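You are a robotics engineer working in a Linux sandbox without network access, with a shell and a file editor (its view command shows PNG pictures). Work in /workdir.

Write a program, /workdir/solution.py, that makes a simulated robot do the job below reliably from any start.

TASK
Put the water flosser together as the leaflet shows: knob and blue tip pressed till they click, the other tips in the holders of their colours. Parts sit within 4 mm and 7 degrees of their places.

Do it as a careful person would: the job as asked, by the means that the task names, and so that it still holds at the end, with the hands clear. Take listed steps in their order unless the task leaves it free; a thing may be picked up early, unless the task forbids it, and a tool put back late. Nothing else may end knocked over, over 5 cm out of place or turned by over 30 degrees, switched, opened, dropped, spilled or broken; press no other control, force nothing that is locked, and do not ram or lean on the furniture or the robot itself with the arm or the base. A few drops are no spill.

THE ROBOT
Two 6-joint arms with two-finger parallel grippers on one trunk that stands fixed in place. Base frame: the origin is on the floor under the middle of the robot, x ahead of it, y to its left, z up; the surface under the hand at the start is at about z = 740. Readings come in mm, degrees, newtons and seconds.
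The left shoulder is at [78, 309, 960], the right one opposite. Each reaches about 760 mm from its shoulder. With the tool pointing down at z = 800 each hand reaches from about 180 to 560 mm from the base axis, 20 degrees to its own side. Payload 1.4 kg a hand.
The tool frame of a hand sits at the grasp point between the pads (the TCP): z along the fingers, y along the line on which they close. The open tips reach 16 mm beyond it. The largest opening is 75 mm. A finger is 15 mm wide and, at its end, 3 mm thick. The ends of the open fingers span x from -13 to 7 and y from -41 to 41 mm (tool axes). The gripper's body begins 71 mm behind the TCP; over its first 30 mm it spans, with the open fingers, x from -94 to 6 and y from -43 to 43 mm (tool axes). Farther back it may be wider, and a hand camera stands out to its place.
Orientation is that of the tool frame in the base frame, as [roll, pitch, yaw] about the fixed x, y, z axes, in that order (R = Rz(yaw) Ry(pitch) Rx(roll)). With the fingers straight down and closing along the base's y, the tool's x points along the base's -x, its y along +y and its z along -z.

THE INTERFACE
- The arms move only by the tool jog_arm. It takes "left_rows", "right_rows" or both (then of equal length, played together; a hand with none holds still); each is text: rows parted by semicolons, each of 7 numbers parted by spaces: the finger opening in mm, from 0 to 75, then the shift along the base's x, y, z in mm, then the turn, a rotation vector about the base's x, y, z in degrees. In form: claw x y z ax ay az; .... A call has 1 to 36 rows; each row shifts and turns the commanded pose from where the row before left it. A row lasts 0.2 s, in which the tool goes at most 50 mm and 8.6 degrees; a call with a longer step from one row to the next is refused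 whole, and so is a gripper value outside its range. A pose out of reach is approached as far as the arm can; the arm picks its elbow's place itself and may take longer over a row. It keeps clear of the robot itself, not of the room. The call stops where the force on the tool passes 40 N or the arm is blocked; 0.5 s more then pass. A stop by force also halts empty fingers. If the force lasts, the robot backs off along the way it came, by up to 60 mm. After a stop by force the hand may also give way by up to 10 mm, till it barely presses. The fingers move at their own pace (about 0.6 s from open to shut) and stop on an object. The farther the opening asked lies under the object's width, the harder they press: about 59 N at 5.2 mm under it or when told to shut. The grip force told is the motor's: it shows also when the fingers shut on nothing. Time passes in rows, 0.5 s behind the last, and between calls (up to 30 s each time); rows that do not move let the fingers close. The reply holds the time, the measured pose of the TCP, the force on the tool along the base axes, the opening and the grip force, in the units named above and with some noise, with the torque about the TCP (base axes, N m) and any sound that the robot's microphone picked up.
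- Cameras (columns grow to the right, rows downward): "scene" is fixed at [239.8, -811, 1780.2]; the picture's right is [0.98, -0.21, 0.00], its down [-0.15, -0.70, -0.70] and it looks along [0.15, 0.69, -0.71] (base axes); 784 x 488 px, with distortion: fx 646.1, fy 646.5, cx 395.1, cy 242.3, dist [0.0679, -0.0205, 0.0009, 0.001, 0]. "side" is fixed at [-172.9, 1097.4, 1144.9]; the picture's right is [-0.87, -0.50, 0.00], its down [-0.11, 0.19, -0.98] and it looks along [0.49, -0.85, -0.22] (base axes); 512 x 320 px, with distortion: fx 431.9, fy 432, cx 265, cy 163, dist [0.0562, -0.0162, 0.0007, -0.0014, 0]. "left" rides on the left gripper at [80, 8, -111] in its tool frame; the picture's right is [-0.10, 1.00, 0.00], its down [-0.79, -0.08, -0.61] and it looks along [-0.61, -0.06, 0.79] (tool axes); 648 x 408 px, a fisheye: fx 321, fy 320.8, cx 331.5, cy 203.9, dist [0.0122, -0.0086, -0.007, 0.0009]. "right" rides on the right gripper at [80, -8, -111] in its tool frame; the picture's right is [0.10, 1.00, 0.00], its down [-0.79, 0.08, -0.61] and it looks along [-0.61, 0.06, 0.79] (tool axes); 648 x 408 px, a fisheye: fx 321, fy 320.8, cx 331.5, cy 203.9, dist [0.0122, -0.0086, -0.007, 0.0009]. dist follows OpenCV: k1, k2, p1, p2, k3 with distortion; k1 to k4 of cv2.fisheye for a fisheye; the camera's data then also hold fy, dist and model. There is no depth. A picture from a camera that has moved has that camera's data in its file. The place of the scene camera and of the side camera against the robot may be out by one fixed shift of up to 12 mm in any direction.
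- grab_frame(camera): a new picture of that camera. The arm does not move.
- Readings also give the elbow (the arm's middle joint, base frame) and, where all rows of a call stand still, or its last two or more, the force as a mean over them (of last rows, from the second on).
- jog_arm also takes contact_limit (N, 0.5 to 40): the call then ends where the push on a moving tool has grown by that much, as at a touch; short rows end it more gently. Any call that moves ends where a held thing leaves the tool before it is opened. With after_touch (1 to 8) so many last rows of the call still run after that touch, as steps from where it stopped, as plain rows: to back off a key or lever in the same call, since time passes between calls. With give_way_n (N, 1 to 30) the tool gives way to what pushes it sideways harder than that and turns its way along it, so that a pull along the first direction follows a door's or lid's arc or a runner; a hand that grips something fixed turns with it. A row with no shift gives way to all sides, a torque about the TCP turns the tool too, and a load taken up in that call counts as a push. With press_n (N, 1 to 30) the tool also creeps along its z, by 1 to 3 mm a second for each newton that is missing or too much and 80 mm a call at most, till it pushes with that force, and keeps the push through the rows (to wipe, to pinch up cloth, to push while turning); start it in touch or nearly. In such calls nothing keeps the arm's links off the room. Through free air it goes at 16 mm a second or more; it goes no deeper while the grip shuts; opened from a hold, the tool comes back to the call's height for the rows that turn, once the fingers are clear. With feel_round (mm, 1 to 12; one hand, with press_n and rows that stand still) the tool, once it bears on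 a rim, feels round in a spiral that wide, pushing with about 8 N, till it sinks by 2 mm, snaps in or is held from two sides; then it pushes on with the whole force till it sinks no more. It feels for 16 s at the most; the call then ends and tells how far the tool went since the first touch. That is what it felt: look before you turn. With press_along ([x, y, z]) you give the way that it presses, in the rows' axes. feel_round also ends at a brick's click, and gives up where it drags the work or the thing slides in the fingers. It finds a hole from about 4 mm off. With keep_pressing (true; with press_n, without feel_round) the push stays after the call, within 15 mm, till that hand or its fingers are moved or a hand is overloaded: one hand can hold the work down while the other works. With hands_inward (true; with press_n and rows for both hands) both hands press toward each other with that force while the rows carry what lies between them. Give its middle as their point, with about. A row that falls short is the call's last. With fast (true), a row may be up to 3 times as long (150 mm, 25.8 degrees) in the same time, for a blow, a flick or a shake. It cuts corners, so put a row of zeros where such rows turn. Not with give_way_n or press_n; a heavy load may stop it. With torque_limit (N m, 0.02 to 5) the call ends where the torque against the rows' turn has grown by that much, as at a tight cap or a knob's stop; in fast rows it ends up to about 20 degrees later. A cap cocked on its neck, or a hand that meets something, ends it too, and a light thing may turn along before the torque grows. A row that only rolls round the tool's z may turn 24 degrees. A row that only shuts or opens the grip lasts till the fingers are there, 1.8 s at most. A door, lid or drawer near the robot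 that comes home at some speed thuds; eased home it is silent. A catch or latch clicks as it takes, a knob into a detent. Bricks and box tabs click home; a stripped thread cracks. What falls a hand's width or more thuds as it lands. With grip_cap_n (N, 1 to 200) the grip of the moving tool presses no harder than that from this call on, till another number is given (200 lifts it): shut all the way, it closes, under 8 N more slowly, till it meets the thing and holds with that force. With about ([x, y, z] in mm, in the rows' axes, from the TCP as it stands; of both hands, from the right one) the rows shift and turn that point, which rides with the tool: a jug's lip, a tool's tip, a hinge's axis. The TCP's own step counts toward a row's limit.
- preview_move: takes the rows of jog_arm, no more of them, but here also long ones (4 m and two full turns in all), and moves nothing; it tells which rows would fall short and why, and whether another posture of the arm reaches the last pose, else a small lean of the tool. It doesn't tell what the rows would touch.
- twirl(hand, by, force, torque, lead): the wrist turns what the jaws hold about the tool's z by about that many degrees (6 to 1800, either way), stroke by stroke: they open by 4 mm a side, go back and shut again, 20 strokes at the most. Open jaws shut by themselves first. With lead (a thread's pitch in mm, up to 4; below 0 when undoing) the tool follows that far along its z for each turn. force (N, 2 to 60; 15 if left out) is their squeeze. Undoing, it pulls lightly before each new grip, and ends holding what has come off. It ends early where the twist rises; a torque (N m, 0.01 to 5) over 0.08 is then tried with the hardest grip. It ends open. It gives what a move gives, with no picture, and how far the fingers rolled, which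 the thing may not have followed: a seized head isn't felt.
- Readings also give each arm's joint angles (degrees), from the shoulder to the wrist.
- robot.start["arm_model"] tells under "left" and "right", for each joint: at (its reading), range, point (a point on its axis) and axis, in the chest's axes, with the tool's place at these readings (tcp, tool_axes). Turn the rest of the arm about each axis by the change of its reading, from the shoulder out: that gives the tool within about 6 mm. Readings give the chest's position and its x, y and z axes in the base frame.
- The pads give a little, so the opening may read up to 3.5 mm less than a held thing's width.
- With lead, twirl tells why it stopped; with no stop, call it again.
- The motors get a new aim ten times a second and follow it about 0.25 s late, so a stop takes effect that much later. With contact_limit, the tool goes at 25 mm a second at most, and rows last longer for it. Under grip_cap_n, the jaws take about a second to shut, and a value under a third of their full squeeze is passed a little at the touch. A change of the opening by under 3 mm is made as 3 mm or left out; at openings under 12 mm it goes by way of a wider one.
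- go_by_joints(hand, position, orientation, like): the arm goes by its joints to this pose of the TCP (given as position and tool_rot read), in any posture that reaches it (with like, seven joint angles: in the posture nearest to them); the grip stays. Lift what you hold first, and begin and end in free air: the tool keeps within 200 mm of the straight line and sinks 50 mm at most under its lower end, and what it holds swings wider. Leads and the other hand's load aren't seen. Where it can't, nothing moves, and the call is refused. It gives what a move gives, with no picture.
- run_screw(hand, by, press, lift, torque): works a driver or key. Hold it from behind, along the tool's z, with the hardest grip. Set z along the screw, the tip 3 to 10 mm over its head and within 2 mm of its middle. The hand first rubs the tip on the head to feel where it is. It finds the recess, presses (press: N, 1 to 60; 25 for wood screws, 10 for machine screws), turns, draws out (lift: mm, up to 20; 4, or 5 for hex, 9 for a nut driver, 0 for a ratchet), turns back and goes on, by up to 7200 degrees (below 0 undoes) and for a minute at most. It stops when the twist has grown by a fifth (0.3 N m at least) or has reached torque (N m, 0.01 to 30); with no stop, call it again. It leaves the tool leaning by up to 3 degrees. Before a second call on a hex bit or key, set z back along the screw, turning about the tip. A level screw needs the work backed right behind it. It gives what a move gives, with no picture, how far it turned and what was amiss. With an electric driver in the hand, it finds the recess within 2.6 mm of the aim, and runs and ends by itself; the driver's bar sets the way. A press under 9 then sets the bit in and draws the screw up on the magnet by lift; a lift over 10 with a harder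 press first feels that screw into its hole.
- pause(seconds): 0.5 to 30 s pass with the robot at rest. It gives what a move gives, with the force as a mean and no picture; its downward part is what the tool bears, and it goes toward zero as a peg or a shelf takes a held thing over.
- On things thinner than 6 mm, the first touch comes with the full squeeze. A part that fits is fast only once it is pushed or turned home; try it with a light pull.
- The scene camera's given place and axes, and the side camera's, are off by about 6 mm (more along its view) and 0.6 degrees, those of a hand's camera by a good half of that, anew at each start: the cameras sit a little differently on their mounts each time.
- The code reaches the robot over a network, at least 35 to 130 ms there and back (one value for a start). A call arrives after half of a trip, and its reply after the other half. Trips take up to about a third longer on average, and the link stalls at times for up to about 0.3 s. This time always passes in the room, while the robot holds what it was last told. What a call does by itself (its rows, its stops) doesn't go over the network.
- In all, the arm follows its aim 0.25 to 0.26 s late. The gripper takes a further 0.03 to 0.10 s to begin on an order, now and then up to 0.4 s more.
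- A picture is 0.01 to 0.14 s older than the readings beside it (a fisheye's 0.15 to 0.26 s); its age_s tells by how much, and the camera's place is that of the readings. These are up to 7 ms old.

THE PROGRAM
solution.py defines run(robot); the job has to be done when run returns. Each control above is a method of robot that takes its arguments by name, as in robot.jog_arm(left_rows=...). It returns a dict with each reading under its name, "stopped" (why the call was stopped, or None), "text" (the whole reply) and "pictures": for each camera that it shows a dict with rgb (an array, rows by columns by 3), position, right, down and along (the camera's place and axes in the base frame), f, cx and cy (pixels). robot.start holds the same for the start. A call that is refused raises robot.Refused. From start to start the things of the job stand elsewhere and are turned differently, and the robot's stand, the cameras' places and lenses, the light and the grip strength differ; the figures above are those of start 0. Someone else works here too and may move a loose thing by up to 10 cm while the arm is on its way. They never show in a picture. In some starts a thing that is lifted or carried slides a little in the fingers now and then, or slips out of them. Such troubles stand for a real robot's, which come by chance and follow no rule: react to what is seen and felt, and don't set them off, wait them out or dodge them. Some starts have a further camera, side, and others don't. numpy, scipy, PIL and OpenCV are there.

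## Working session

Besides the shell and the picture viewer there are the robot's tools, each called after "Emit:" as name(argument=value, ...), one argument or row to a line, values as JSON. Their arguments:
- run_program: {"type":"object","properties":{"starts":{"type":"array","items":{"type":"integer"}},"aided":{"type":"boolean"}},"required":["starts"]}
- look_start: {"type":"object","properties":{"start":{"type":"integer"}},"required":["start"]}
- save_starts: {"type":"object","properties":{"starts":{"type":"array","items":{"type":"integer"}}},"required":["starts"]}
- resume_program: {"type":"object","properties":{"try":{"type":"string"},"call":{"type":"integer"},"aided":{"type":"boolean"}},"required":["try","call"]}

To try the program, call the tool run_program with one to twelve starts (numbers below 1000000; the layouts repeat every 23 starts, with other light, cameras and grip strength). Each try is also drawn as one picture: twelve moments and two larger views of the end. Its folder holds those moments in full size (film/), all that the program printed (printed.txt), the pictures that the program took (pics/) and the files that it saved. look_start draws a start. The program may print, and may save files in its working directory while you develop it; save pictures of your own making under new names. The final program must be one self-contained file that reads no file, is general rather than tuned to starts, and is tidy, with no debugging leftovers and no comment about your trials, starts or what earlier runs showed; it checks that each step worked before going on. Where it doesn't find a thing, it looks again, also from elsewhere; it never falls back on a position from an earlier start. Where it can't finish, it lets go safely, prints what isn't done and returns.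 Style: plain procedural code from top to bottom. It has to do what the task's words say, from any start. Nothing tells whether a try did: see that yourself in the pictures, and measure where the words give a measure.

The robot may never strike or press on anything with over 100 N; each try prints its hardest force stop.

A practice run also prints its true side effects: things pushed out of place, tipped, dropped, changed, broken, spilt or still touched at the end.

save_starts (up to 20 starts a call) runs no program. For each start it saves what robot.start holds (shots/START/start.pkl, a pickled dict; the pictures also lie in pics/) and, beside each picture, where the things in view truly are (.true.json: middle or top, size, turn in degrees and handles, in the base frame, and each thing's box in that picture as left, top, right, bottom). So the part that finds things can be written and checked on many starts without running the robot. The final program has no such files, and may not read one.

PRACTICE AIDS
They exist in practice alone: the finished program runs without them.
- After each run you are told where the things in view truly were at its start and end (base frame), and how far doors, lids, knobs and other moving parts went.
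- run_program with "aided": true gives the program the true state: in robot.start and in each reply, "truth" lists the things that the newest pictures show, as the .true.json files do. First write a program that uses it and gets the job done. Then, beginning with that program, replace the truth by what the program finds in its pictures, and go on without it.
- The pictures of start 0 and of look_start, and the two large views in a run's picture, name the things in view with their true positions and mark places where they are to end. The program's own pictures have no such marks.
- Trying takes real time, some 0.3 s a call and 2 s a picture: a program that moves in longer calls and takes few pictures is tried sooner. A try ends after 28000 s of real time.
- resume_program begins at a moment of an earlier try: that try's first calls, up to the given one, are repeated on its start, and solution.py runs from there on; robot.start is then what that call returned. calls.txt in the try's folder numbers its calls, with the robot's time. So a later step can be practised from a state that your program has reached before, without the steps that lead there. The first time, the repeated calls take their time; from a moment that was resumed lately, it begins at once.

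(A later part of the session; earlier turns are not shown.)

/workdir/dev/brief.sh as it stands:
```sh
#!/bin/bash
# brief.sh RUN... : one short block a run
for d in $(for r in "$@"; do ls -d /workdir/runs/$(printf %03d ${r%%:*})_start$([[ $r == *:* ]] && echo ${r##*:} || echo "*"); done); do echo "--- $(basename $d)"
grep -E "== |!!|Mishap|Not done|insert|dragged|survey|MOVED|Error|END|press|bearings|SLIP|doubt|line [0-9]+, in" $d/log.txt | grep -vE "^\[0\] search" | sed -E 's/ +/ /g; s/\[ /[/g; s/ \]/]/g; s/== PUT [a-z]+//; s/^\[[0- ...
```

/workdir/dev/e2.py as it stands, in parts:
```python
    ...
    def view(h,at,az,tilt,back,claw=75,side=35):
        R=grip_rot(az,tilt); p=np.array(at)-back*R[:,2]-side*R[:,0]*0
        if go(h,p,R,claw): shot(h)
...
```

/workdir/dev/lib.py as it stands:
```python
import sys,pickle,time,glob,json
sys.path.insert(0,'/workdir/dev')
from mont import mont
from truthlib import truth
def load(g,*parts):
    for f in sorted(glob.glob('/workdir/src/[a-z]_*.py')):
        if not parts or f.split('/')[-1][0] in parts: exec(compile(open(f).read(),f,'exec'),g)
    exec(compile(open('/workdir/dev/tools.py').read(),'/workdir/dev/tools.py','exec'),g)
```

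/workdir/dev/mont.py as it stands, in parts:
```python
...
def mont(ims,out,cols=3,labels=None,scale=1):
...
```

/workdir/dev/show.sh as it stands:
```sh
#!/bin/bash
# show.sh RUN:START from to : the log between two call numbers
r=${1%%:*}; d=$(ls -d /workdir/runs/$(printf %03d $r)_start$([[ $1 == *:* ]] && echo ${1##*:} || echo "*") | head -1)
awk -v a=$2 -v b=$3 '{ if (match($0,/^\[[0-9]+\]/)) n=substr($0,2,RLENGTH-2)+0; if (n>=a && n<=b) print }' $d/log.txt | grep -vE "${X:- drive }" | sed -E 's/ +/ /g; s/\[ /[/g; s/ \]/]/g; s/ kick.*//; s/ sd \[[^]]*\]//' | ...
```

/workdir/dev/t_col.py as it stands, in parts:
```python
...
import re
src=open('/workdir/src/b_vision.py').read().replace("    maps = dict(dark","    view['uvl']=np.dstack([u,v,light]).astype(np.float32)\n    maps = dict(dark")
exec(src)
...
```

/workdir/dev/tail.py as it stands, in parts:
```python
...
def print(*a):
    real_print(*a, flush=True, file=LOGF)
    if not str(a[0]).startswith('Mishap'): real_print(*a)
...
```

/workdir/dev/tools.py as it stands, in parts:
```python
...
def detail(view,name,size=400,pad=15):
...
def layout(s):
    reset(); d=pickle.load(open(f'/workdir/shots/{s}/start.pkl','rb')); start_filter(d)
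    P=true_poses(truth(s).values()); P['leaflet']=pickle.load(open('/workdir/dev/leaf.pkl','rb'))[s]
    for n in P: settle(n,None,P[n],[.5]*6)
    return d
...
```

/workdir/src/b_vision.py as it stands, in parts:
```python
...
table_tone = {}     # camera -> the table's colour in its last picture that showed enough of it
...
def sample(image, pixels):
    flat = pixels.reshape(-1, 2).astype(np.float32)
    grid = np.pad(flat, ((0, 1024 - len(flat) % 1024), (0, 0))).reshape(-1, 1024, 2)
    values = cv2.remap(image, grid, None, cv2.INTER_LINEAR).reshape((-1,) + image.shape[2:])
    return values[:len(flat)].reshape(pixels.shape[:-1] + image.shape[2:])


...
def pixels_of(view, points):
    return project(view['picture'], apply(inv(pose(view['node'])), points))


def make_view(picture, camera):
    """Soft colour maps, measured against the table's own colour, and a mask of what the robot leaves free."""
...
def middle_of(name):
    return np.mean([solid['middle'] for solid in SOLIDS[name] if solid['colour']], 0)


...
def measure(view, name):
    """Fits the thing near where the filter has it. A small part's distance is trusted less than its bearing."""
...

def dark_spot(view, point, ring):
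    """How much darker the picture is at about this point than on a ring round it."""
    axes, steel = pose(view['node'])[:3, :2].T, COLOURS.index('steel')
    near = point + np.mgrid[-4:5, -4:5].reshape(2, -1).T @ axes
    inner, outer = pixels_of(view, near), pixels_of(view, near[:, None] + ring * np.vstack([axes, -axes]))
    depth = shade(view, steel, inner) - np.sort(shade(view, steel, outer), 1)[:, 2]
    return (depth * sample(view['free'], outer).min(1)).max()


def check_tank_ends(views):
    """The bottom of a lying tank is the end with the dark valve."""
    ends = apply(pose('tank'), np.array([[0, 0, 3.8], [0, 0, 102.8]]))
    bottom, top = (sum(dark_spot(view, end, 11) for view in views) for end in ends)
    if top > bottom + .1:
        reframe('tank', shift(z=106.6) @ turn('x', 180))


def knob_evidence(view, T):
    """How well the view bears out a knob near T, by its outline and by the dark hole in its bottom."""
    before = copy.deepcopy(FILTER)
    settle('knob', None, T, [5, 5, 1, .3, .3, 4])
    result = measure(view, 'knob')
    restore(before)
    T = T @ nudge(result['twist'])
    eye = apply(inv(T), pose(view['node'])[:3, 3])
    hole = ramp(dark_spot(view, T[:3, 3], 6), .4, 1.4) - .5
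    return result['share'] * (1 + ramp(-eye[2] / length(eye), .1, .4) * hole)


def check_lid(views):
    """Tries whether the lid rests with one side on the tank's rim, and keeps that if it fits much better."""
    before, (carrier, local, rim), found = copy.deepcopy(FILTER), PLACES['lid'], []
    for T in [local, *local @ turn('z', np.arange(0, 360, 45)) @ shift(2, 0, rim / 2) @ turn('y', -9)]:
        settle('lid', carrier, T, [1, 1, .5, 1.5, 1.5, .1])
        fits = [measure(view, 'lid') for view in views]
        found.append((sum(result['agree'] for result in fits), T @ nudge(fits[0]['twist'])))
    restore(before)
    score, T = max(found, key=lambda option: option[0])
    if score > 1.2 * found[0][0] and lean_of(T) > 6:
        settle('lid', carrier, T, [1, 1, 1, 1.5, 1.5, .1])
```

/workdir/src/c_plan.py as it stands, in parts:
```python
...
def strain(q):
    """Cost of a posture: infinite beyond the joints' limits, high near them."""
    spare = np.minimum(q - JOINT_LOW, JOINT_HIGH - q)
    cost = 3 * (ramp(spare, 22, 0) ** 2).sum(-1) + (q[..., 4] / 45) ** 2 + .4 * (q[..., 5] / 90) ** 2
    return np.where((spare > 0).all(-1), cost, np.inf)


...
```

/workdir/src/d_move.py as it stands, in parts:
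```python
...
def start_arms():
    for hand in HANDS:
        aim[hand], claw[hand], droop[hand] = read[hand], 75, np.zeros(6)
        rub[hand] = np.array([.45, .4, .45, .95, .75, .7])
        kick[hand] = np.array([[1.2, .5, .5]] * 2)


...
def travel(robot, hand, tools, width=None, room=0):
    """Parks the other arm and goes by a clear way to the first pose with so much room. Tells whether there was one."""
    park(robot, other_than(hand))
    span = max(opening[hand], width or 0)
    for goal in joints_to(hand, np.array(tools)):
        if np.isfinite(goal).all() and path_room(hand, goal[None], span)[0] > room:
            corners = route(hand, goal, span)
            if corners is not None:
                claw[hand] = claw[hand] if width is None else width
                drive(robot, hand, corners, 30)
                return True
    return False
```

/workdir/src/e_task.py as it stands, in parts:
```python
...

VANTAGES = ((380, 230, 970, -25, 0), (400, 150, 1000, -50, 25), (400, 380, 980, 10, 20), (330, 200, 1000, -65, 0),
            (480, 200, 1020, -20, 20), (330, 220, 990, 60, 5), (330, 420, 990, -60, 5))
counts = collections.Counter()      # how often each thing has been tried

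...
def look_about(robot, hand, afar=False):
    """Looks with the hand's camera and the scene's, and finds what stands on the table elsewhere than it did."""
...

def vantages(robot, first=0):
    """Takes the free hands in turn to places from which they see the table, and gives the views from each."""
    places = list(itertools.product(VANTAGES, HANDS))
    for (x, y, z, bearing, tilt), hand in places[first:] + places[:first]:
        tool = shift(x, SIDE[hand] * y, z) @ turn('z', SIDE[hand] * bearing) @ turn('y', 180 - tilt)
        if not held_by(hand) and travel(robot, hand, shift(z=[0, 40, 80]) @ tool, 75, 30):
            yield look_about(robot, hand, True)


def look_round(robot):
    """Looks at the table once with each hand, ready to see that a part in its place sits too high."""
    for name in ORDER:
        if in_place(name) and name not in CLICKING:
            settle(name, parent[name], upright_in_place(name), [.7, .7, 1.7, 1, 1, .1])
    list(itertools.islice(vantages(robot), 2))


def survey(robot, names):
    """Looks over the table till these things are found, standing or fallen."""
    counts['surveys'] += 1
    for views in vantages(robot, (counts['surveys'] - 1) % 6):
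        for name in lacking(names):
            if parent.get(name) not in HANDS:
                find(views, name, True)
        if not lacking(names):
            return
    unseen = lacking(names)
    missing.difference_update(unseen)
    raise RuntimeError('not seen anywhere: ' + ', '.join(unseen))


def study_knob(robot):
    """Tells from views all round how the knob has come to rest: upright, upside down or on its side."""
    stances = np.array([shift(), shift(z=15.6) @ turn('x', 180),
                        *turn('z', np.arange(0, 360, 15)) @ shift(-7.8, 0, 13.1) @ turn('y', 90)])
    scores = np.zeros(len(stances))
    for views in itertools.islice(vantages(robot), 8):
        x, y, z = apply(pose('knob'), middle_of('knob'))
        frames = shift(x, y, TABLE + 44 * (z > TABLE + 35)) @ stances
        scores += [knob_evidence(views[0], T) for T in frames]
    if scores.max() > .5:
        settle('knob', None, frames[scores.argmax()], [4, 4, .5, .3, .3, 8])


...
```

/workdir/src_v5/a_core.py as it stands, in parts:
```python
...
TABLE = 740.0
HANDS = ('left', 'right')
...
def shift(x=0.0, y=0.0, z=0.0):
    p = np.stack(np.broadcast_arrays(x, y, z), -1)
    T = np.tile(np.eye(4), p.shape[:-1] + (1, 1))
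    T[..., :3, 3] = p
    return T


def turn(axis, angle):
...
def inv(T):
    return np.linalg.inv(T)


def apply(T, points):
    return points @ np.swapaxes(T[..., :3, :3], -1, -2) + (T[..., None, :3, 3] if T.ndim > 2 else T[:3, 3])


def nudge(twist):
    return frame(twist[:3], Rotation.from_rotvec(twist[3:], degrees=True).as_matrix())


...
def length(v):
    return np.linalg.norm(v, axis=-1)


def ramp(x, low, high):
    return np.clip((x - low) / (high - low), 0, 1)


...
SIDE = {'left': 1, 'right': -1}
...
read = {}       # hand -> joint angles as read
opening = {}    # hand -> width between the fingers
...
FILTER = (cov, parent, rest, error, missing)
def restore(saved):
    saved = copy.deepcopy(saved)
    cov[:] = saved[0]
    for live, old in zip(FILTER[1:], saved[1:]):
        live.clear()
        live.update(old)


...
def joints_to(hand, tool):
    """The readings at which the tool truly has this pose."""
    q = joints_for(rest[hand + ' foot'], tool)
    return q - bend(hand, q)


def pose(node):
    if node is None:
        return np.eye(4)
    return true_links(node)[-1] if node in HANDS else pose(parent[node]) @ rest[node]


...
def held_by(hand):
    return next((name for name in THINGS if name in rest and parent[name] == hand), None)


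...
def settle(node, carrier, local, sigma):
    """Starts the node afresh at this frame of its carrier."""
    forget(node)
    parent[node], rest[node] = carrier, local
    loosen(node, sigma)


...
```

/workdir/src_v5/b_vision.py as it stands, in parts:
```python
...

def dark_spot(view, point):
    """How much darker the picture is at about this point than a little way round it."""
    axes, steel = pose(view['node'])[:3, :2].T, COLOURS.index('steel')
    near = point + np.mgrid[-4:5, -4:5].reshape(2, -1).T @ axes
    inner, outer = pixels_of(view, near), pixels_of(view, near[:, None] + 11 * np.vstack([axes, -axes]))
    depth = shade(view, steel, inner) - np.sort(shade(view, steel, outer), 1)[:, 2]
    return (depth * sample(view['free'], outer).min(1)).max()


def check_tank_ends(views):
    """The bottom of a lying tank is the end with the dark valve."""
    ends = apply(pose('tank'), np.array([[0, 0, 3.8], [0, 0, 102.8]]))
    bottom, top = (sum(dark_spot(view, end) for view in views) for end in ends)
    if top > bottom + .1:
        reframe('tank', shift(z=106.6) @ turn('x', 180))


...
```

```bash
cd /workdir/dev; cat > t_study.py <<'E'
# t_study.py RUN:START.. : replays the studies of the knob
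from t_find import *
import re
stances = np.array([shift(), shift(z=15.6) @ turn('x', 180), *turn('z', np.arange(0, 360, 15)) @ shift(-7.8, 0, 13.1) @ turn('y', 90)])
verbose='v' in sys.argv
for a in [x for x in sys.argv[1:] if ':' in x]:
    r,st,*only=a.split(':'); d=glob.glob('/workdir/runs/%03d_start%s'%(int(r),st))[0]; L=open(d+'/log.txt').read()
    log,states,ev=pickle.load(open(d+'/log.pkl','rb')); off=max(s[0] for s in states)-max(i for i,l in enumerate(log) if l[0]=='grab_frame')
    for m in re.finditer(r'\[(\d+)\] == STUDY.*(\[\[.*)',L):
        n=int(m[1])
        if only and str(n) not in only: continue
        S=[s for s in states if s[0]<=n and s[1]!='scene'][-8:]; E=[]; ims=[]
        for k,cam,s in S:
            restore(s[0]); read.update(s[1]); opening.update(s[2]); table_tone.update(s[3]); v=make_view(log[k-off][2]['pictures'][cam],cam)
            x,y,z=apply(pose('knob'),middle_of('knob')); F=shift(x,y,TABLE+44*(z>TABLE+35))@stances
            E.append([knob_evidence(v,T) for T in F]); ims.append(detail(v,'knob',200,8))
        E=np.array(E); tot=E.sum(0); b=2+tot[2:].argmax()
        print(a,n,m[2],'up %.1f down %.1f lie(%d) %.1f opp %.1f'%(tot[0],tot[1],(b-2)*15,tot[b],tot[2+(b+10)%24]))
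        if verbose: print(E[:,[0,1,b]].T); mont(ims,'/workdir/pics/m.png',cols=8)
E
python t_study.py 30:4 30:8 30:9 30:10 30:11:85; python t_study.py 30:4:84 v
```

```text
30:4 84 [[474.0, -203.0, 748.0], 0, -37.0] up 5.6 down 2.8 lie(255) 6.2 opp 5.8
30:4 165 [[377.0, -39.0, 748.0], 0, -145.0] up 6.8 down 3.4 lie(240) 7.4 opp 6.7
30:4 259 [[445.0, -310.0, 748.0], 0, 154.0] up 5.7 down 2.9 lie(225) 5.4 opp 4.3
30:4 302 [[389.0, -314.0, 748.0], 0, 153.0] up 1.8 down 1.0 lie(180) 1.7 opp 1.3
30:8 75 [[435.0, 58.0, 748.0], 180, -121.0] up 5.9 down 8.2 lie(75) 6.0 opp 4.1
30:8 134 [[541.0, 278.0, 753.0], 84, 0.0] up 2.7 down 1.3 lie(255) 2.9 opp 2.4
30:8 169 [[541.0, 278.0, 753.0], 84, 0.0] up 3.0 down 1.5 lie(180) 3.1 opp 1.5
30:8 204 [[541.0, 278.0, 753.0], 84, 0.0] up 3.8 down 1.9 lie(285) 4.0 opp 3.2
30:8 289 [[421.0, -47.0, 748.0], 180, 131.0] up 7.4 down 10.5 lie(270) 7.2 opp 5.5
30:8 348 [[344.0, 56.0, 753.0], 84, 58.0] up 5.2 down 2.6 lie(135) 7.2 opp 4.4
30:8 434 [[357.0, 54.0, 753.0], 84, -154.0] up 5.5 down 2.7 lie(135) 7.2 opp 4.6
30:9 74 [[273.0, -361.0, 805.0], 20, -85.0] up 2.0 down 1.8 lie(345) 2.3 opp 2.0
30:9 241 [[349.0, 29.0, 797.0], 150, 8.0] up 4.8 down 7.3 lie(105) 6.4 opp 3.8
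30:9 324 [[371.0, 31.0, 792.0], 180, 17.0] up 6.3 down 9.0 lie(30) 6.4 opp 4.6
30:9 384 [[432.0, 306.0, 753.0], 90, -178.0] up 5.5 down 2.8 lie(255) 5.7 opp 4.4
30:9 439 [[432.0, 306.0, 753.0], 90, -178.0] up 5.4 down 2.8 lie(255) 5.8 opp 4.4
30:9 508 [[285.0, 300.0, 753.0], 90, -45.0] up 1.8 down 1.0 lie(45) 2.9 opp 1.9
30:10 109 [[562.0, -57.0, 748.0], 180, 163.0] up 5.9 down 7.4 lie(165) 5.2 opp 3.2
30:10 167 [[472.0, -43.0, 753.0], 84, -148.0] up 6.3 down 3.1 lie(315) 7.1 opp 6.7
30:11:85 85 [[686.0, 36.0, 753.0], 90, 72.0] up 5.9 down 2.9 lie(150) 6.3 opp 3.5
30:4:84 84 [[474.0, -203.0, 748.0], 0, -37.0] up 5.6 down 2.8 lie(255) 6.2 opp 5.8
[[1.   0.9  0.96 0.   0.   0.9  1.   0.86]
 [0.5  0.47 0.48 0.   0.   0.45 0.5  0.41]
 [0.87 0.84 1.5  0.   0.   0.91 1.36 0.76]]
```

View /workdir/pics/m.png

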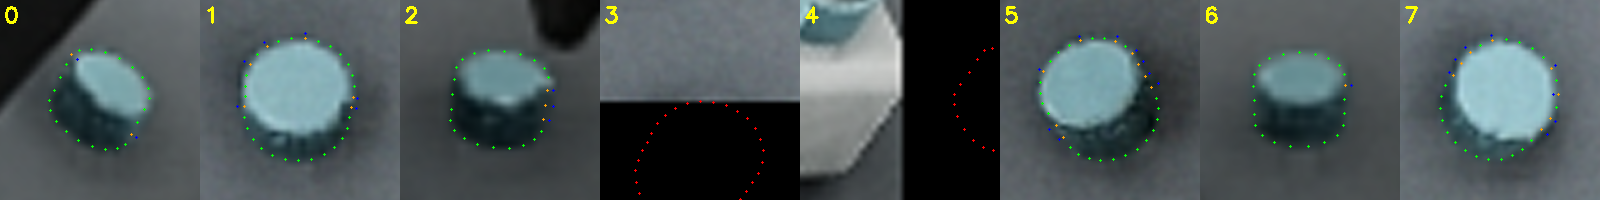

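```bash
cd /workdir; python - <<'E'
s=open('src/b_vision.py').read()
old=s[s.index("def knob_evidence("):s.index("def check_lid(")]
new='''def knob_evidence(view, T):
    """How well the view bears out a knob near T: by its outline, an even face, and a dark hole in its bottom only."""
    before = copy.deepcopy(FILTER)
    settle('knob', None, T, [5, 5, 1, .3, .3, 4])
    result = measure(view, 'knob')
    restore(before)
    T = T @ nudge(result['twist']) @ shift(*middle_of('knob'))
    eye = apply(inv(T), pose(view['node'])[:3, 3])
    face = T @ turn('z', np.arange(0, 360, 20)) @ shift(z=7.5 * np.sign(eye[2]))
    light = np.log(sample(view['rgb'], pixels_of(view, apply(face, np.outer([1, 8], [1, 0, 0])))).mean(-1) + 10)
    inner, outer = light.T
    hole = ramp(np.median(outer) - inner.min(), .1, .3)
    odd = 1 - ramp(outer.std(), .2, .06) * (hole if eye[2] < 0 else 1 - hole)
    return result['share'] * (1 - .7 * odd * ramp(abs(eye[2]) / length(eye), .15, .4))


'''
s=s.replace(old,new)
s=s.replace('''def dark_spot(view, point, ring):
    """How much darker the picture is at about this point than on a ring round it."""''','''def dark_spot(view, point):
    """How much darker the picture is at about this point than a little way round it."""''')
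s=s.replace("near[:, None] + ring * np.vstack","near[:, None] + 11 * np.vstack").replace("dark_spot(view, end, 11)","dark_spot(view, end)")
open('src/b_vision.py','w').write(s)
E
cd dev; python t_study.py 30:4 30:8 30:9 30:10 30:11:85
```

```text
30:4 84 [[474.0, -203.0, 748.0], 0, -37.0] up 5.6 down 1.7 lie(315) 2.7 opp 2.4
30:4 165 [[377.0, -39.0, 748.0], 0, -145.0] up 6.8 down 2.0 lie(0) 3.4 opp 3.4
30:4 259 [[445.0, -310.0, 748.0], 0, 154.0] up 5.6 down 1.7 lie(15) 2.8 opp 2.8
30:4 302 [[389.0, -314.0, 748.0], 0, 153.0] up 1.2 down 0.6 lie(225) 1.6 opp 1.3
30:8 75 [[435.0, 58.0, 748.0], 180, -121.0] up 1.8 down 5.3 lie(330) 2.9 opp 2.8
30:8 134 [[541.0, 278.0, 753.0], 84, 0.0] up 1.8 down 0.8 lie(255) 2.6 opp 2.1
30:8 169 [[541.0, 278.0, 753.0], 84, 0.0] up 2.2 down 0.9 lie(255) 2.9 opp 2.2
30:8 204 [[541.0, 278.0, 753.0], 84, 0.0] up 2.6 down 1.1 lie(285) 3.3 opp 2.6
30:8 289 [[421.0, -47.0, 748.0], 180, 131.0] up 2.2 down 6.4 lie(195) 3.5 opp 3.5
30:8 348 [[344.0, 56.0, 753.0], 84, 58.0] up 1.8 down 1.6 lie(135) 3.4 opp 1.8
30:8 434 [[357.0, 54.0, 753.0], 84, -154.0] up 1.8 down 1.6 lie(150) 3.6 opp 2.0
30:9 74 [[273.0, -361.0, 805.0], 20, -85.0] up 0.6 down 2.0 lie(0) 1.1 opp 1.1
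30:9 241 [[349.0, 29.0, 797.0], 150, 8.0] up 1.8 down 1.5 lie(180) 3.3 opp 3.1
30:9 324 [[371.0, 31.0, 792.0], 180, 17.0] up 1.9 down 6.0 lie(15) 3.1 opp 2.7
30:9 384 [[432.0, 306.0, 753.0], 90, -178.0] up 2.9 down 1.7 lie(270) 5.2 opp 3.6
30:9 439 [[432.0, 306.0, 753.0], 90, -178.0] up 2.7 down 1.7 lie(270) 4.9 opp 3.7
30:9 508 [[285.0, 300.0, 753.0], 90, -45.0] up 0.5 down 0.6 lie(180) 1.4 opp 1.3
30:10 109 [[562.0, -57.0, 748.0], 180, 163.0] up 1.8 down 5.8 lie(225) 2.6 opp 2.5
30:10 167 [[472.0, -43.0, 753.0], 84, -148.0] up 2.9 down 1.9 lie(315) 4.5 opp 4.1
30:11:85 85 [[686.0, 36.0, 753.0], 90, 72.0] up 3.1 down 1.8 lie(150) 4.7 opp 2.3
```

```bash
cd /workdir; python - <<'E'
s=open('src/e_task.py').read()
old=s[s.index("VANTAGES = "):s.index("counts = ")]
new='''VANTAGES = [(hand, shift(x, SIDE[hand] * y, z) @ turn('z', SIDE[hand] * bearing) @ turn('y', 180 - tilt))
            for x, y, z, bearing, tilt in ((380, 230, 970, -25, 0), (400, 150, 1000, -50, 25), (400, 380, 980, 10, 20),
                                           (330, 200, 1000, -65, 0), (330, 220, 990, 60, 5), (480, 200, 1020, -20, 20),
                                           (330, 420, 990, -60, 5))
            for hand in HANDS]
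'''
s=s.replace(old,new)
old=s[s.index("def vantages("):s.index("def look_round(")]
new='''def tour(robot, vantages):
    """Takes the free hands in turn to these poses, or over them, and gives the views from each."""
    for hand, tool in vantages:
        tools = shift(z=[0, 40, 80]) @ tool
        if not held_by(hand) and travel(robot, hand, tools[np.isfinite(strain(joints_to(hand, tools)))], 75, 30):
            yield look_about(robot, hand, True)


'''
s=s.replace(old,new)
s=s.replace("list(itertools.islice(vantages(robot), 2))","list(itertools.islice(tour(robot, VANTAGES), 2))")
s=s.replace('''    counts['surveys'] += 1
    for views in vantages(robot, (counts['surveys'] - 1) % 6):
''','''    first = counts['surveys'] % 6
    counts['surveys'] += 1
    for views in tour(robot, VANTAGES[first:] + VANTAGES[:first]):
''')
s=s.replace('''    scores = np.zeros(len(stances))
    for views in itertools.islice(vantages(robot), 8):
''','''    tools = turn('z', np.arange(-150, 151, 30)) @ turn('y', 160 + 12 * (np.arange(11) % 2)) @ shift(-20, 0, -110)
    scores = np.zeros(len(stances))
    for views in tour(robot, itertools.product(HANDS, shift(*pose('knob')[:3, 3]) @ tools)):
''')
open('src/e_task.py','w').write(s)
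s=open('src/d_move.py').read()
s=s.replace("    for goal in joints_to(hand, np.array(tools)):","    for goal in joints_to(hand, np.reshape(tools, (-1, 4, 4))):")
open('src/d_move.py','w').write(s)
E
cd dev; cat > t_tmp2.py <<'E'
from lib import *
load(globals()); d=layout(0); start_arms()
tools = turn('z', np.arange(-150, 151, 30)) @ turn('y', 160 + 12 * (np.arange(11) % 2)) @ shift(-20, 0, -110)
for x in (260,330,400,480,560,640,700):
    print(x,[ '%d+%d'%tuple(np.isfinite(strain(joints_to(h,shift(x,y,745)@tools))).sum() for h in HANDS) for y in (0,100,200,300,400)])
print(joints_to('left',np.zeros((0,4,4))).shape,[np.isfinite(strain(joints_to(h,T))) for h,T in VANTAGES])
E
python t_tmp2.py
```

```text
260 ['7+7', '7+7', '7+2', '7+0', '7+0']
330 ['8+8', '7+7', '7+0', '7+0', '7+0']
400 ['7+7', '7+2', '7+0', '7+0', '7+0']
480 ['3+3', '7+0', '8+0', '7+0', '8+0']
560 ['0+0', '2+0', '3+0', '6+0', '3+0']
640 ['0+0', '0+0', '0+0', '0+0', '0+0']
700 ['0+0', '0+0', '0+0', '0+0', '0+0']
(0, 6) [np.True_, np.True_, np.True_, np.True_, np.True_, np.True_, np.True_, np.True_, np.True_, np.True_, np.True_, np.True_, np.True_, np.True_]
```

```bash
cd /workdir; python - <<'E'
s=open('src/e_task.py').read()
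old=s[s.index("    tools = turn('z', np.arange(-150"):s.index("        x, y, z = apply(pose('knob')")]
new='''    near = [(hand, shift(*pose('knob')[:3, 3]) @ turn('z', bearing) @ turn('y', 180 - tilt) @ shift(-20, 0, -110))
            for tilt, first in ((20, -150), (40, -120)) for hand in HANDS for bearing in range(first, 151, 50)]
    scores = np.zeros(len(stances))
    for views in itertools.islice(tour(robot, near + VANTAGES), 9):
'''
s=s.replace(old,new)
open('src/e_task.py','w').write(s)
E
cd dev; cat > t_tmp2.py <<'E'
from lib import *
load(globals()); d=layout(0); start_arms()
tools = np.array([turn('z', b) @ turn('y', 180 - tilt) @ shift(-20, 0, -110) for tilt, first in ((20, -150), (40, -120)) for b in range(first,151,50)])
for x in (260,330,400,480,560,640,700):
    print(x,[ '%d+%d'%tuple(np.isfinite(strain(joints_to(h,shift(x,y,745)@tools))).sum() for h in HANDS) for y in (0,100,200,300,400)])
E
python t_tmp2.py; sed -i 's/\[-8:\]/[-9:]/; s/cols=8/cols=9/' t_study.py; cd ..;  dev/sab.sh "knob" "knob" 20
```

```text
260 ['7+8', '8+8', '6+5', '4+1', '6+0']
330 ['9+9', '8+8', '7+3', '8+2', '7+0']
400 ['8+8', '7+6', '7+2', '9+0', '7+0']
480 ['6+6', '7+2', '7+2', '9+0', '8+0']
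560 ['3+3', '5+2', '6+0', '7+0', '7+0']
640 ['1+1', '3+0', '3+0', '2+0', '2+0']
700 ['0+0', '1+0', '2+0', '2+0', '2+0']
```

Emit:
run_program(
  starts=[12,13,14,15,16,17],
  aided=true,
)

```text
start 12: the program ran to its end; ended at 333 s after 185 calls; force stops 0; side effects: none; picture: runs/031_start12/film.png
truly, at the start (base frame, mm): flosser base middle [500.0, 66.0, 774.0], turned -39.0 degrees; flosser tank middle [443.0, -113.0, 792.0], turned 155.0 degrees; flosser tank lid middle [713.0, 75.0, 752.0], turned -91.0 degrees; flosser wand middle [659.0, 264.0, 799.0], turned -142.0 degrees; pink flosser tip middle [468.0, 274.0, 792.0], turned -128.0 degrees; yellow flosser tip middle [551.0, 380.0, 792.0], turned -128.0 degrees; green flosser tip middle [496.0, 309.0, 792.0], turned -128.0 degrees; pressure knob middle [667.0, 148.0, 748.0], turned 21.0 degrees; blue flosser tip middle [523.0, 344.0, 792.0], turned -128.0 degrees; tip block middle [511.0, 326.0, 750.0], turned -128.0 degrees
truly, at the end (base frame, mm): flosser base middle [502.0, 67.0, 774.0], turned -38.0 degrees; flosser tank middle [443.0, -113.0, 792.0], turned 155.0 degrees; flosser tank lid middle [713.0, 75.0, 752.0], turned -91.0 degrees; flosser wand middle [659.0, 264.0, 799.0], turned -142.0 degrees; pink flosser tip middle [468.0, 274.0, 792.0], turned -128.0 degrees; yellow flosser tip middle [551.0, 380.0, 792.0], turned -128.0 degrees; green flosser tip middle [496.0, 309.0, 792.0], turned -128.0 degrees; pressure knob middle [522.0, 3.0, 792.0], turned -171.0 degrees; blue flosser tip middle [523.0, 344.0, 792.0], turned -128.0 degrees; tip block middle [511.0, 326.0, 750.0], turned -128.0 degrees
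The flosser is put together.

start 13: the program ran to its end; ended at 434 s after 244 calls; force stops 0; side effects: none; picture: runs/031_start13/film.png
truly, at the start (base frame, mm): flosser base middle [497.0, 94.0, 774.0], turned 105.0 degrees; flosser tank middle [495.0, -241.0, 792.0], turned 95.0 degrees; flosser tank lid middle [333.0, -244.0, 752.0], turned -33.0 degrees; flosser wand middle [621.0, 225.0, 799.0], turned 98.0 degrees; pink flosser tip middle [376.0, 303.0, 792.0], turned -66.0 degrees; yellow flosser tip middle [320.0, 427.0, 792.0], turned -66.0 degrees; green flosser tip middle [357.0, 344.0, 792.0], turned -66.0 degrees; pressure knob middle [370.0, -66.0, 748.0], turned 40.0 degrees; blue flosser tip middle [339.0, 386.0, 792.0], turned -66.0 degrees; tip block middle [350.0, 366.0, 750.0], turned -66.0 degrees; leaflet middle [701.0, -32.0, 873.0], turned -91.0 degrees
truly, at the end (base frame, mm): flosser base middle [473.0, 7.0, 774.0], turned -85.0 degrees; flosser tank middle [495.0, -241.0, 792.0], turned 95.0 degrees; flosser tank lid middle [333.0, -244.0, 752.0], turned -33.0 degrees; flosser wand middle [621.0, 225.0, 799.0], turned 98.0 degrees; pink flosser tip middle [376.0, 303.0, 792.0], turned -66.0 degrees; yellow flosser tip middle [320.0, 427.0, 792.0], turned -66.0 degrees; green flosser tip middle [357.0, 344.0, 792.0], turned -66.0 degrees; pressure knob middle [439.0, -51.0, 792.0], turned 67.0 degrees; blue flosser tip middle [339.0, 386.0, 792.0], turned -66.0 degrees; tip block middle [350.0, 366.0, 750.0], turned -66.0 degrees
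The flosser is put together.

start 14: the program ran to its end; ended at 384 s after 215 calls; force stops 0; side effects: none; picture: runs/031_start14/film.png
truly, at the start (base frame, mm): flosser base middle [420.0, -138.0, 774.0], turned 49.0 degrees; flosser tank middle [475.0, -396.0, 792.0], turned -17.0 degrees; flosser tank lid middle [377.0, -323.0, 752.0], turned 40.0 degrees; flosser wand middle [461.0, 153.0, 799.0], turned 53.0 degrees; pink flosser tip middle [386.0, 70.0, 792.0], turned -91.0 degrees; yellow flosser tip middle [388.0, 205.0, 792.0], turned -91.0 degrees; green flosser tip middle [387.0, 115.0, 792.0], turned -91.0 degrees; pressure knob middle [672.0, -122.0, 748.0], turned 26.0 degrees; blue flosser tip middle [387.0, 160.0, 792.0], turned -91.0 degrees; tip block middle [389.0, 138.0, 750.0], turned -91.0 degrees
truly, at the end (base frame, mm): flosser base middle [491.0, -115.0, 774.0], turned -67.0 degrees; flosser tank middle [475.0, -396.0, 792.0], turned -17.0 degrees; flosser tank lid middle [377.0, -323.0, 752.0], turned 40.0 degrees; flosser wand middle [461.0, 153.0, 799.0], turned 53.0 degrees; pink flosser tip middle [386.0, 70.0, 792.0], turned -91.0 degrees; yellow flosser tip middle [388.0, 205.0, 792.0], turned -91.0 degrees; green flosser tip middle [387.0, 115.0, 792.0], turned -91.0 degrees; pressure knob middle [477.0, -180.0, 792.0], turned -151.0 degrees; blue flosser tip middle [387.0, 160.0, 792.0], turned -91.0 degrees; tip block middle [389.0, 138.0, 750.0], turned -91.0 degrees
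The flosser is put together.

start 15: the program ran to its end; ended at 330 s after 165 calls; force stops 0; side effects: none; picture: runs/031_start15/film.png
truly, at the start (base frame, mm): flosser base middle [521.0, -63.0, 774.0], turned 169.0 degrees; flosser tank middle [490.0, 99.0, 792.0], turned 158.0 degrees; flosser tank lid middle [283.0, -16.0, 752.0], turned -80.0 degrees; flosser wand middle [484.0, 309.0, 799.0], turned -119.0 degrees; pink flosser tip middle [358.0, 260.0, 792.0], turned -69.0 degrees; yellow flosser tip middle [310.0, 386.0, 792.0], turned -69.0 degrees; green flosser tip middle [342.0, 302.0, 792.0], turned -69.0 degrees; pressure knob middle [257.0, -85.0, 748.0], turned -30.0 degrees; blue flosser tip middle [326.0, 344.0, 792.0], turned -69.0 degrees; tip block middle [335.0, 324.0, 750.0], turned -69.0 degrees
truly, at the end (base frame, mm): flosser base middle [521.0, -63.0, 774.0], turned 169.0 degrees; flosser tank middle [490.0, 99.0, 792.0], turned 158.0 degrees; flosser tank lid middle [369.0, 2.0, 752.0], turned -80.0 degrees; flosser wand middle [484.0, 309.0, 799.0], turned -119.0 degrees; pink flosser tip middle [358.0, 260.0, 792.0], turned -69.0 degrees; yellow flosser tip middle [310.0, 386.0, 792.0], turned -69.0 degrees; green flosser tip middle [342.0, 302.0, 792.0], turned -69.0 degrees; pressure knob middle [474.0, -16.0, 792.0], turned 76.0 degrees; blue flosser tip middle [326.0, 344.0, 792.0], turned -69.0 degrees; tip block middle [335.0, 324.0, 750.0], turned -69.0 degrees
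The flosser is put together.

start 16: the program ran to its end; ended at 619 s after 369 calls; force stops 0; side effects: none; picture: runs/031_start16/film.png
truly, at the start (base frame, mm): flosser base middle [493.0, 4.0, 774.0], turned 95.0 degrees; flosser tank middle [347.0, -200.0, 792.0], turned 103.0 degrees; flosser tank lid middle [364.0, 123.0, 752.0], turned 23.0 degrees; flosser wand middle [637.0, 267.0, 799.0], turned -86.0 degrees; pink flosser tip middle [385.0, 305.0, 792.0], turned -112.0 degrees; yellow flosser tip middle [436.0, 430.0, 792.0], turned -112.0 degrees; green flosser tip middle [402.0, 346.0, 792.0], turned -112.0 degrees; pressure knob middle [598.0, 104.0, 748.0], turned -104.0 degrees; blue flosser tip middle [419.0, 388.0, 792.0], turned -112.0 degrees; tip block middle [412.0, 366.0, 750.0], turned -112.0 degrees
truly, at the end (base frame, mm): flosser base middle [423.0, -60.0, 774.0], turned -168.0 degrees; flosser tank middle [347.0, -200.0, 792.0], turned 103.0 degrees; flosser tank lid middle [364.0, 123.0, 752.0], turned 23.0 degrees; flosser wand middle [637.0, 267.0, 799.0], turned -86.0 degrees; pink flosser tip middle [385.0, 305.0, 792.0], turned -112.0 degrees; yellow flosser tip middle [436.0, 430.0, 792.0], turned -112.0 degrees; green flosser tip middle [402.0, 346.0, 792.0], turned -112.0 degrees; pressure knob middle [361.0, -35.0, 792.0], turned 134.0 degrees; blue flosser tip middle [419.0, 388.0, 792.0], turned -112.0 degrees; tip block middle [412.0, 366.0, 750.0], turned -112.0 degrees
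The flosser is put together.

start 17: the program ran to its end; ended at 270 s after 155 calls; force stops 0; side effects: none; picture: runs/031_start17/film.png
truly, at the start (base frame, mm): flosser base middle [591.0, 93.0, 774.0], turned -93.0 degrees; flosser tank middle [755.0, 154.0, 792.0], turned 112.0 degrees; flosser tank lid middle [518.0, -167.0, 752.0], turned -53.0 degrees; flosser wand middle [571.0, 235.0, 799.0], turned -87.0 degrees; pink flosser tip middle [471.0, 257.0, 792.0], turned -102.0 degrees; yellow flosser tip middle [500.0, 389.0, 792.0], turned -102.0 degrees; green flosser tip middle [481.0, 301.0, 792.0], turned -102.0 degrees; pressure knob middle [484.0, -3.0, 748.0], turned -74.0 degrees; blue flosser tip middle [490.0, 345.0, 792.0], turned -102.0 degrees; tip block middle [487.0, 322.0, 750.0], turned -102.0 degrees
truly, at the end (base frame, mm): flosser base middle [505.0, 67.0, 774.0], turned -91.0 degrees; flosser tank middle [755.0, 154.0, 792.0], turned 112.0 degrees; flosser tank lid middle [518.0, -167.0, 752.0], turned -53.0 degrees; flosser wand middle [571.0, 235.0, 799.0], turned -87.0 degrees; pink flosser tip middle [471.0, 257.0, 792.0], turned -102.0 degrees; yellow flosser tip middle [500.0, 389.0, 792.0], turned -102.0 degrees; green flosser tip middle [481.0, 301.0, 792.0], turned -102.0 degrees; pressure knob middle [466.0, 13.0, 792.0], turned -15.0 degrees; blue flosser tip middle [490.0, 345.0, 792.0], turned -102.0 degrees; tip block middle [487.0, 322.0, 750.0], turned -102.0 degrees
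The flosser is put together.
```

```bash
cd /workdir; cat > dev/sb.sh <<'E'
#!/bin/bash
# sb.sh RUN : terse form of brief.sh
for d in /workdir/runs/$(printf %03d ${1%%:*})_start$([[ $1 == *:* ]] && echo ${1##*:} || echo "*"); do W=100000 /workdir/dev/brief.sh ${1%%:*}:${d##*start} | sed -E 's/ survey[^;]*;/ survey;/g; s/(\[[0-9]+\] doubt arm [a-z]+ )+/doubt /g; s/(ins pr1 ){2,}/ins* /g; s/(dragged \[[^]]*\])[^;]*;/\1;/g; s/\.[0-9]*//g; s/ROUND\[[^]]+\]/ROUND+/' | cut -c1-${W:-1200}; done
E
chmod +x dev/sb.sh; dev/sb.sh 31
```

```text
--- 031_start12
[4] search yellow True (([560, 370, 746]), 0) MOVED 70 [8] search yellow True (([513, 321 , 746]), 0) MOVED 69 [8] ROUND+ [8] knob L 4/40: 6 [23] == DROP knob [579 55 824] 18 Mishap: the knob slipped out of the left hand [28] search knob True (([563, 45, 792]), 1) MOVED 56 [28] search yellow True (([561, 371, 746]), 1) MOVED 70 [28] survey; doubt [59] == STUDY [571 44 791] axis [0 -0 -57] [[558, 55, 792], 180, -107] [59] knob R 4/140:12 [75] == SET DOWN knob no; doubt [119] == STUDY [566 -246 753] axis [0 57 0] [[560, -234, 753], 84, -165] [119] knob R 4/60:10 ins <snap> pr6 <pop> <snap> OK; [184] ROUND[] [185] END real 333 s 

--- 031_start13
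[8] ROUND+ [8] knob L 4/30: 4 Mishap: the knob was not where it had been [20] search knob True (([380, -120, 740]), 0) MOVED 51 [20] survey; [20] knob L 4/30: 4 [43] == DROP knob [427 -23 826] 19 Mishap: the knob slipped out of the left hand doubt [49] search knob True (([334, 178, 751]), 82) MOVED 222 [49] survey; [56] search knob True (([326 , 182 , 752]), 92) MOVED 9 [81] == STUDY [333 186 753] axis [-49 -28 0] [[331, 190, 753], 90, -57] [81] knob L 4/90: 9 [94] == SET DOWN knob no; [107] base L50/20: 1 [125] dragged [459 80 175]; [125] base L50/30: 2 [143] dragged [473 1 -85]; doubt [172] == STUDY [355 -58 753] axis [-40 40 0] [[354, -55, 753], 90, -134] [172] knob R 4/60: 7 ins* <snap> pr8 OK; [243] ROUND[] [244] END real 457 s 

--- 031_start14
[8] ROUND+ [8] knob R 4/40: 5 [28] == DROP knob [540 -123 835] 19 <thud> Mishap: the knob slipped out of the right hand [38] survey; [68] == STUDY [517 -183 753] axis [-14 55 0] [[522, -182, 753], 90, 11] [68] knob R 4/90:11 [81] == SET DOWN knob no; [95] base R50/10: 1 [114] dragged [419 -118 -66]; [114] base R50/30: 1 Mishap: the base was not where it had been [122] search base True [122] survey; [153] == STUDY [581 -238 753] axis [-0 -57 0] [[588, -238, 753], 84, 166] [153] knob R 4/60: 8 ins <snap> pr7 OK; [214] ROUND[] [215] END real 402 s 

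--- 031_start15
[8] ROUND+ [8] knob L 4/20: 4 [32] == DROP knob [341 -37 832] 19 Mishap: the knob slipped out of the left hand doubt [37] search lid True (([370, 13, 739]), 0) MOVED 88 [37] search knob True (([305, 95 , 740]), 0) MOVED 106 [37] survey; doubt [66] == STUDY [303 94 753] axis [-57 0 0] [[303, 85, 753], 84, -87] [66] knob R 4/90: 9 [80] == SET DOWN knob no; [123] == STUDY [289 121 753] axis [-0 -57 0] [[287, 110, 753], 84, 2] [123] knob L 4/60: 7 ins <snap> pr5 OK; [164] ROUND[] [165] END real 312 s 

--- 031_start16
[8] ROUND+ [8] knob L 4/30: 5 [27] == DROP knob [572 74 815] 20 Mishap: the knob slipped out of the left hand doubt [40] survey; [40] base R50/20: 1 [59] dragged [422 -57 -172]; [92] == STUDY [584 -23 747] axis [0 0 57] [[579, -18, 748], 0, -94] [92] knob L 4/40: 4 ins* ins pr10 no; [283] knob L 4/20: 3 Mishap: the knob was not where it had been [295] search knob True (([381, -51, 783]), 0) MOVED 20 [295] survey; [325] == STUDY [380 -51 791] axis [0 0 57] [[376, -46, 792], 0, -100] [325] knob R 4/10: 4 ins <snap> pr5 OK; doubt [368] ROUND[] [369] END real 637 s 

--- 031_start17
doubt [8] ROUND+ [8] knob L 4/20: 5 [23] == DROP knob [521 22 822] 21 Mishap: the knob slipped out of the left hand doubt [28] search base True [28] survey; doubt [58] == STUDY [516 -64 753] axis [14 -55 0] [[513, -70, 753], 84, -5] [58] knob R 4/40:16 ins pr10 no; [120] knob L 4/20: 3 <snap> pr6 OK; doubt [154] ROUND[] [155] END real 272 s 
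```

```bash
cd /workdir; X=zzz W=210 dev/show.sh 31:12 160 176; echo; W=150 dev/show.sh 31:16 104 170 | grep -v "look scene" | sed -E 's/\| in tool.*//'; grep -l pop runs/0[12]*/log.txt
```

```text
[161] home [-0.6 -1.3 -2.7] calls 2 res [0.8 0.9 2.8]
[162] look right | at [2.5 1.4 18.1] lean 1.5 TRUE [2.2 0.1 18.] tilt 2 | in tool [6.1 1.8 18.7] axis [-47.3 -2.8 -32.2]
[162] insert, gap 8.8
[165] nudged base right [1.4 0.3 -1.2] agree 320 319
[165] look right | at [0.1 1.1 1.5] lean 1.8 TRUE [0.1 -0.2 1.] tilt 3 | in tool [6.1 1.8 18.7] axis [-47.3 -2.8 -32.2]
[171] !! jog_arm None ['heard: snap']
[171] press calls 6 at [-1.5 0.2 -2.7] F [-4.4, -2.1, 12.1] [0.14, 0.22, 0.0]
[172] !! jog_arm None ['heard: pop']
[173] !! jog_arm None ['heard: snap']
[173] claw (40.6,) 40.7 0.0
[174] drive r n4 go [-56.9 -19.6 35.9] res [0.5 0.7 0.7] dq [0.07 0.09 0.24 -0.9 0.08 -0.14] F [4.5 2. -2.6]
[175] look right | at [0.1 0.1 0.2] lean 1.8 TRUE [0.1 -0.2 0.] tilt 0
[176] look scene | at [0.2 0.1 0.2] lean 1.8 TRUE [0.1 -0.2 0.] tilt 0
[176] == STEP knob True

[104] look left 
[105] claw (0, 200) 24.3 51.2
[106] look left | at [221.4 2.3 -44.6] lean 0.2 TRUE [222.8 3. -44.] tilt 0 
[108] look left | at [220.5 2. -7.] lean 1.1 TRUE [220.8 4. -7.] tilt 0 
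[108] == PUT knob
[110] look left | at [-2. -1. 75.4] lean 0.0 TRUE [-1.2 -3. 74.] tilt 1 
[113] look left | at [4.3 -8. 33.6] lean 3.4 TRUE [4.8 -10. 32.] tilt 3 
[116] look left | at [2.5 -3.2 17.5] lean 1.3 TRUE [2.8 -5. 16.] tilt 1 
[121] home [-0.9 1.5 -2.2] calls 5 res [0.2 -0.6 2.1]
[122] look left | at [1.5 -2.3 17.] lean 1.2 TRUE [1.8 -4. 16.] tilt 1 
[122] insert, gap 7.7
[125] nudged base left [0.7 -2. -1.4] agree 294 293
[125] look left | at [0.7 -0.6 9.] lean 1.1 TRUE [1.3 -0.9 7.] tilt 4 
[126] press calls 1 at [0.6 0.3 9.] F [-0.4, -0.9, 7.7] [-0.04, -0.07, 0.02]
[127] look left | at [0.5 -0.6 9.1] lean 0.9 TRUE [1.3 -0.9 7.] tilt 4 
[132] look left | at [3.2 -3.1 17.] lean 2.2 TRUE [4.3 -2.9 15.] tilt 3 
[138] home [-1.6 1.4 -1.7] calls 6 res [0.1 -0. 0.7]
[139] look left | at [1. -1.9 15.8] lean 1.6 TRUE [2.3 -1.9 14.] tilt 4 
[143] home [0.6 0.2 -0.5] calls 4 res [0.4 0. 0.9]
[144] look left | at [1.8 -2.1 16.2] lean 1.6 TRUE [3.3 -2.9 14.] tilt 4 
[144] insert, gap 6.9
[147] look left | at [1.5 -1.6 9.] lean 0.9 TRUE [1.3 -0.9 6.] tilt 6 
[148] press calls 1 at [1. -1.7 9.1] F [-1.2, 0.7, 8.1] [-0.03, -0.08, -0.01]
[149] look left | at [0.3 -0.5 9.4] lean 0.4 TRUE [1.3 -0.9 6.] tilt 6 
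[154] look left | at [1.9 -0.6 17.5] lean 1.1 TRUE [3.3 -1.9 14.] tilt 6 
[157] home [-1.5 0.3 -2.2] calls 3 res [0.7 -0.8 2.4]
[158] look left | at [-0. -0.2 16.7] lean 1.8 TRUE [1.3 -1.9 13.] tilt 6 
[161] home [0.4 -0.1 -1.4] calls 3 res [0.5 -0.8 2.]
[162] look left | at [0.1 -1.8 17.3] lean 1.6 TRUE [1.3 -2.9 14.] tilt 6 
[165] home [0.3 1.5 -2.] calls 3 res [0.8 -0.7 2.2]
[166] look left | at [1.7 -0.7 17.5] lean 1.3 TRUE [3.3 -1.9 14.] tilt 6 
[166] insert, gap 8.2
[169] look left | at [0.5 0.1 9.7] lean 2.1 TRUE [2.3 -0.9 6.] tilt 8 
[170] press calls 1 at [0.3 0.4 9.8] F [-2.0, 2.1, 8.0] [-0.1, -0.06, -0.02]
```

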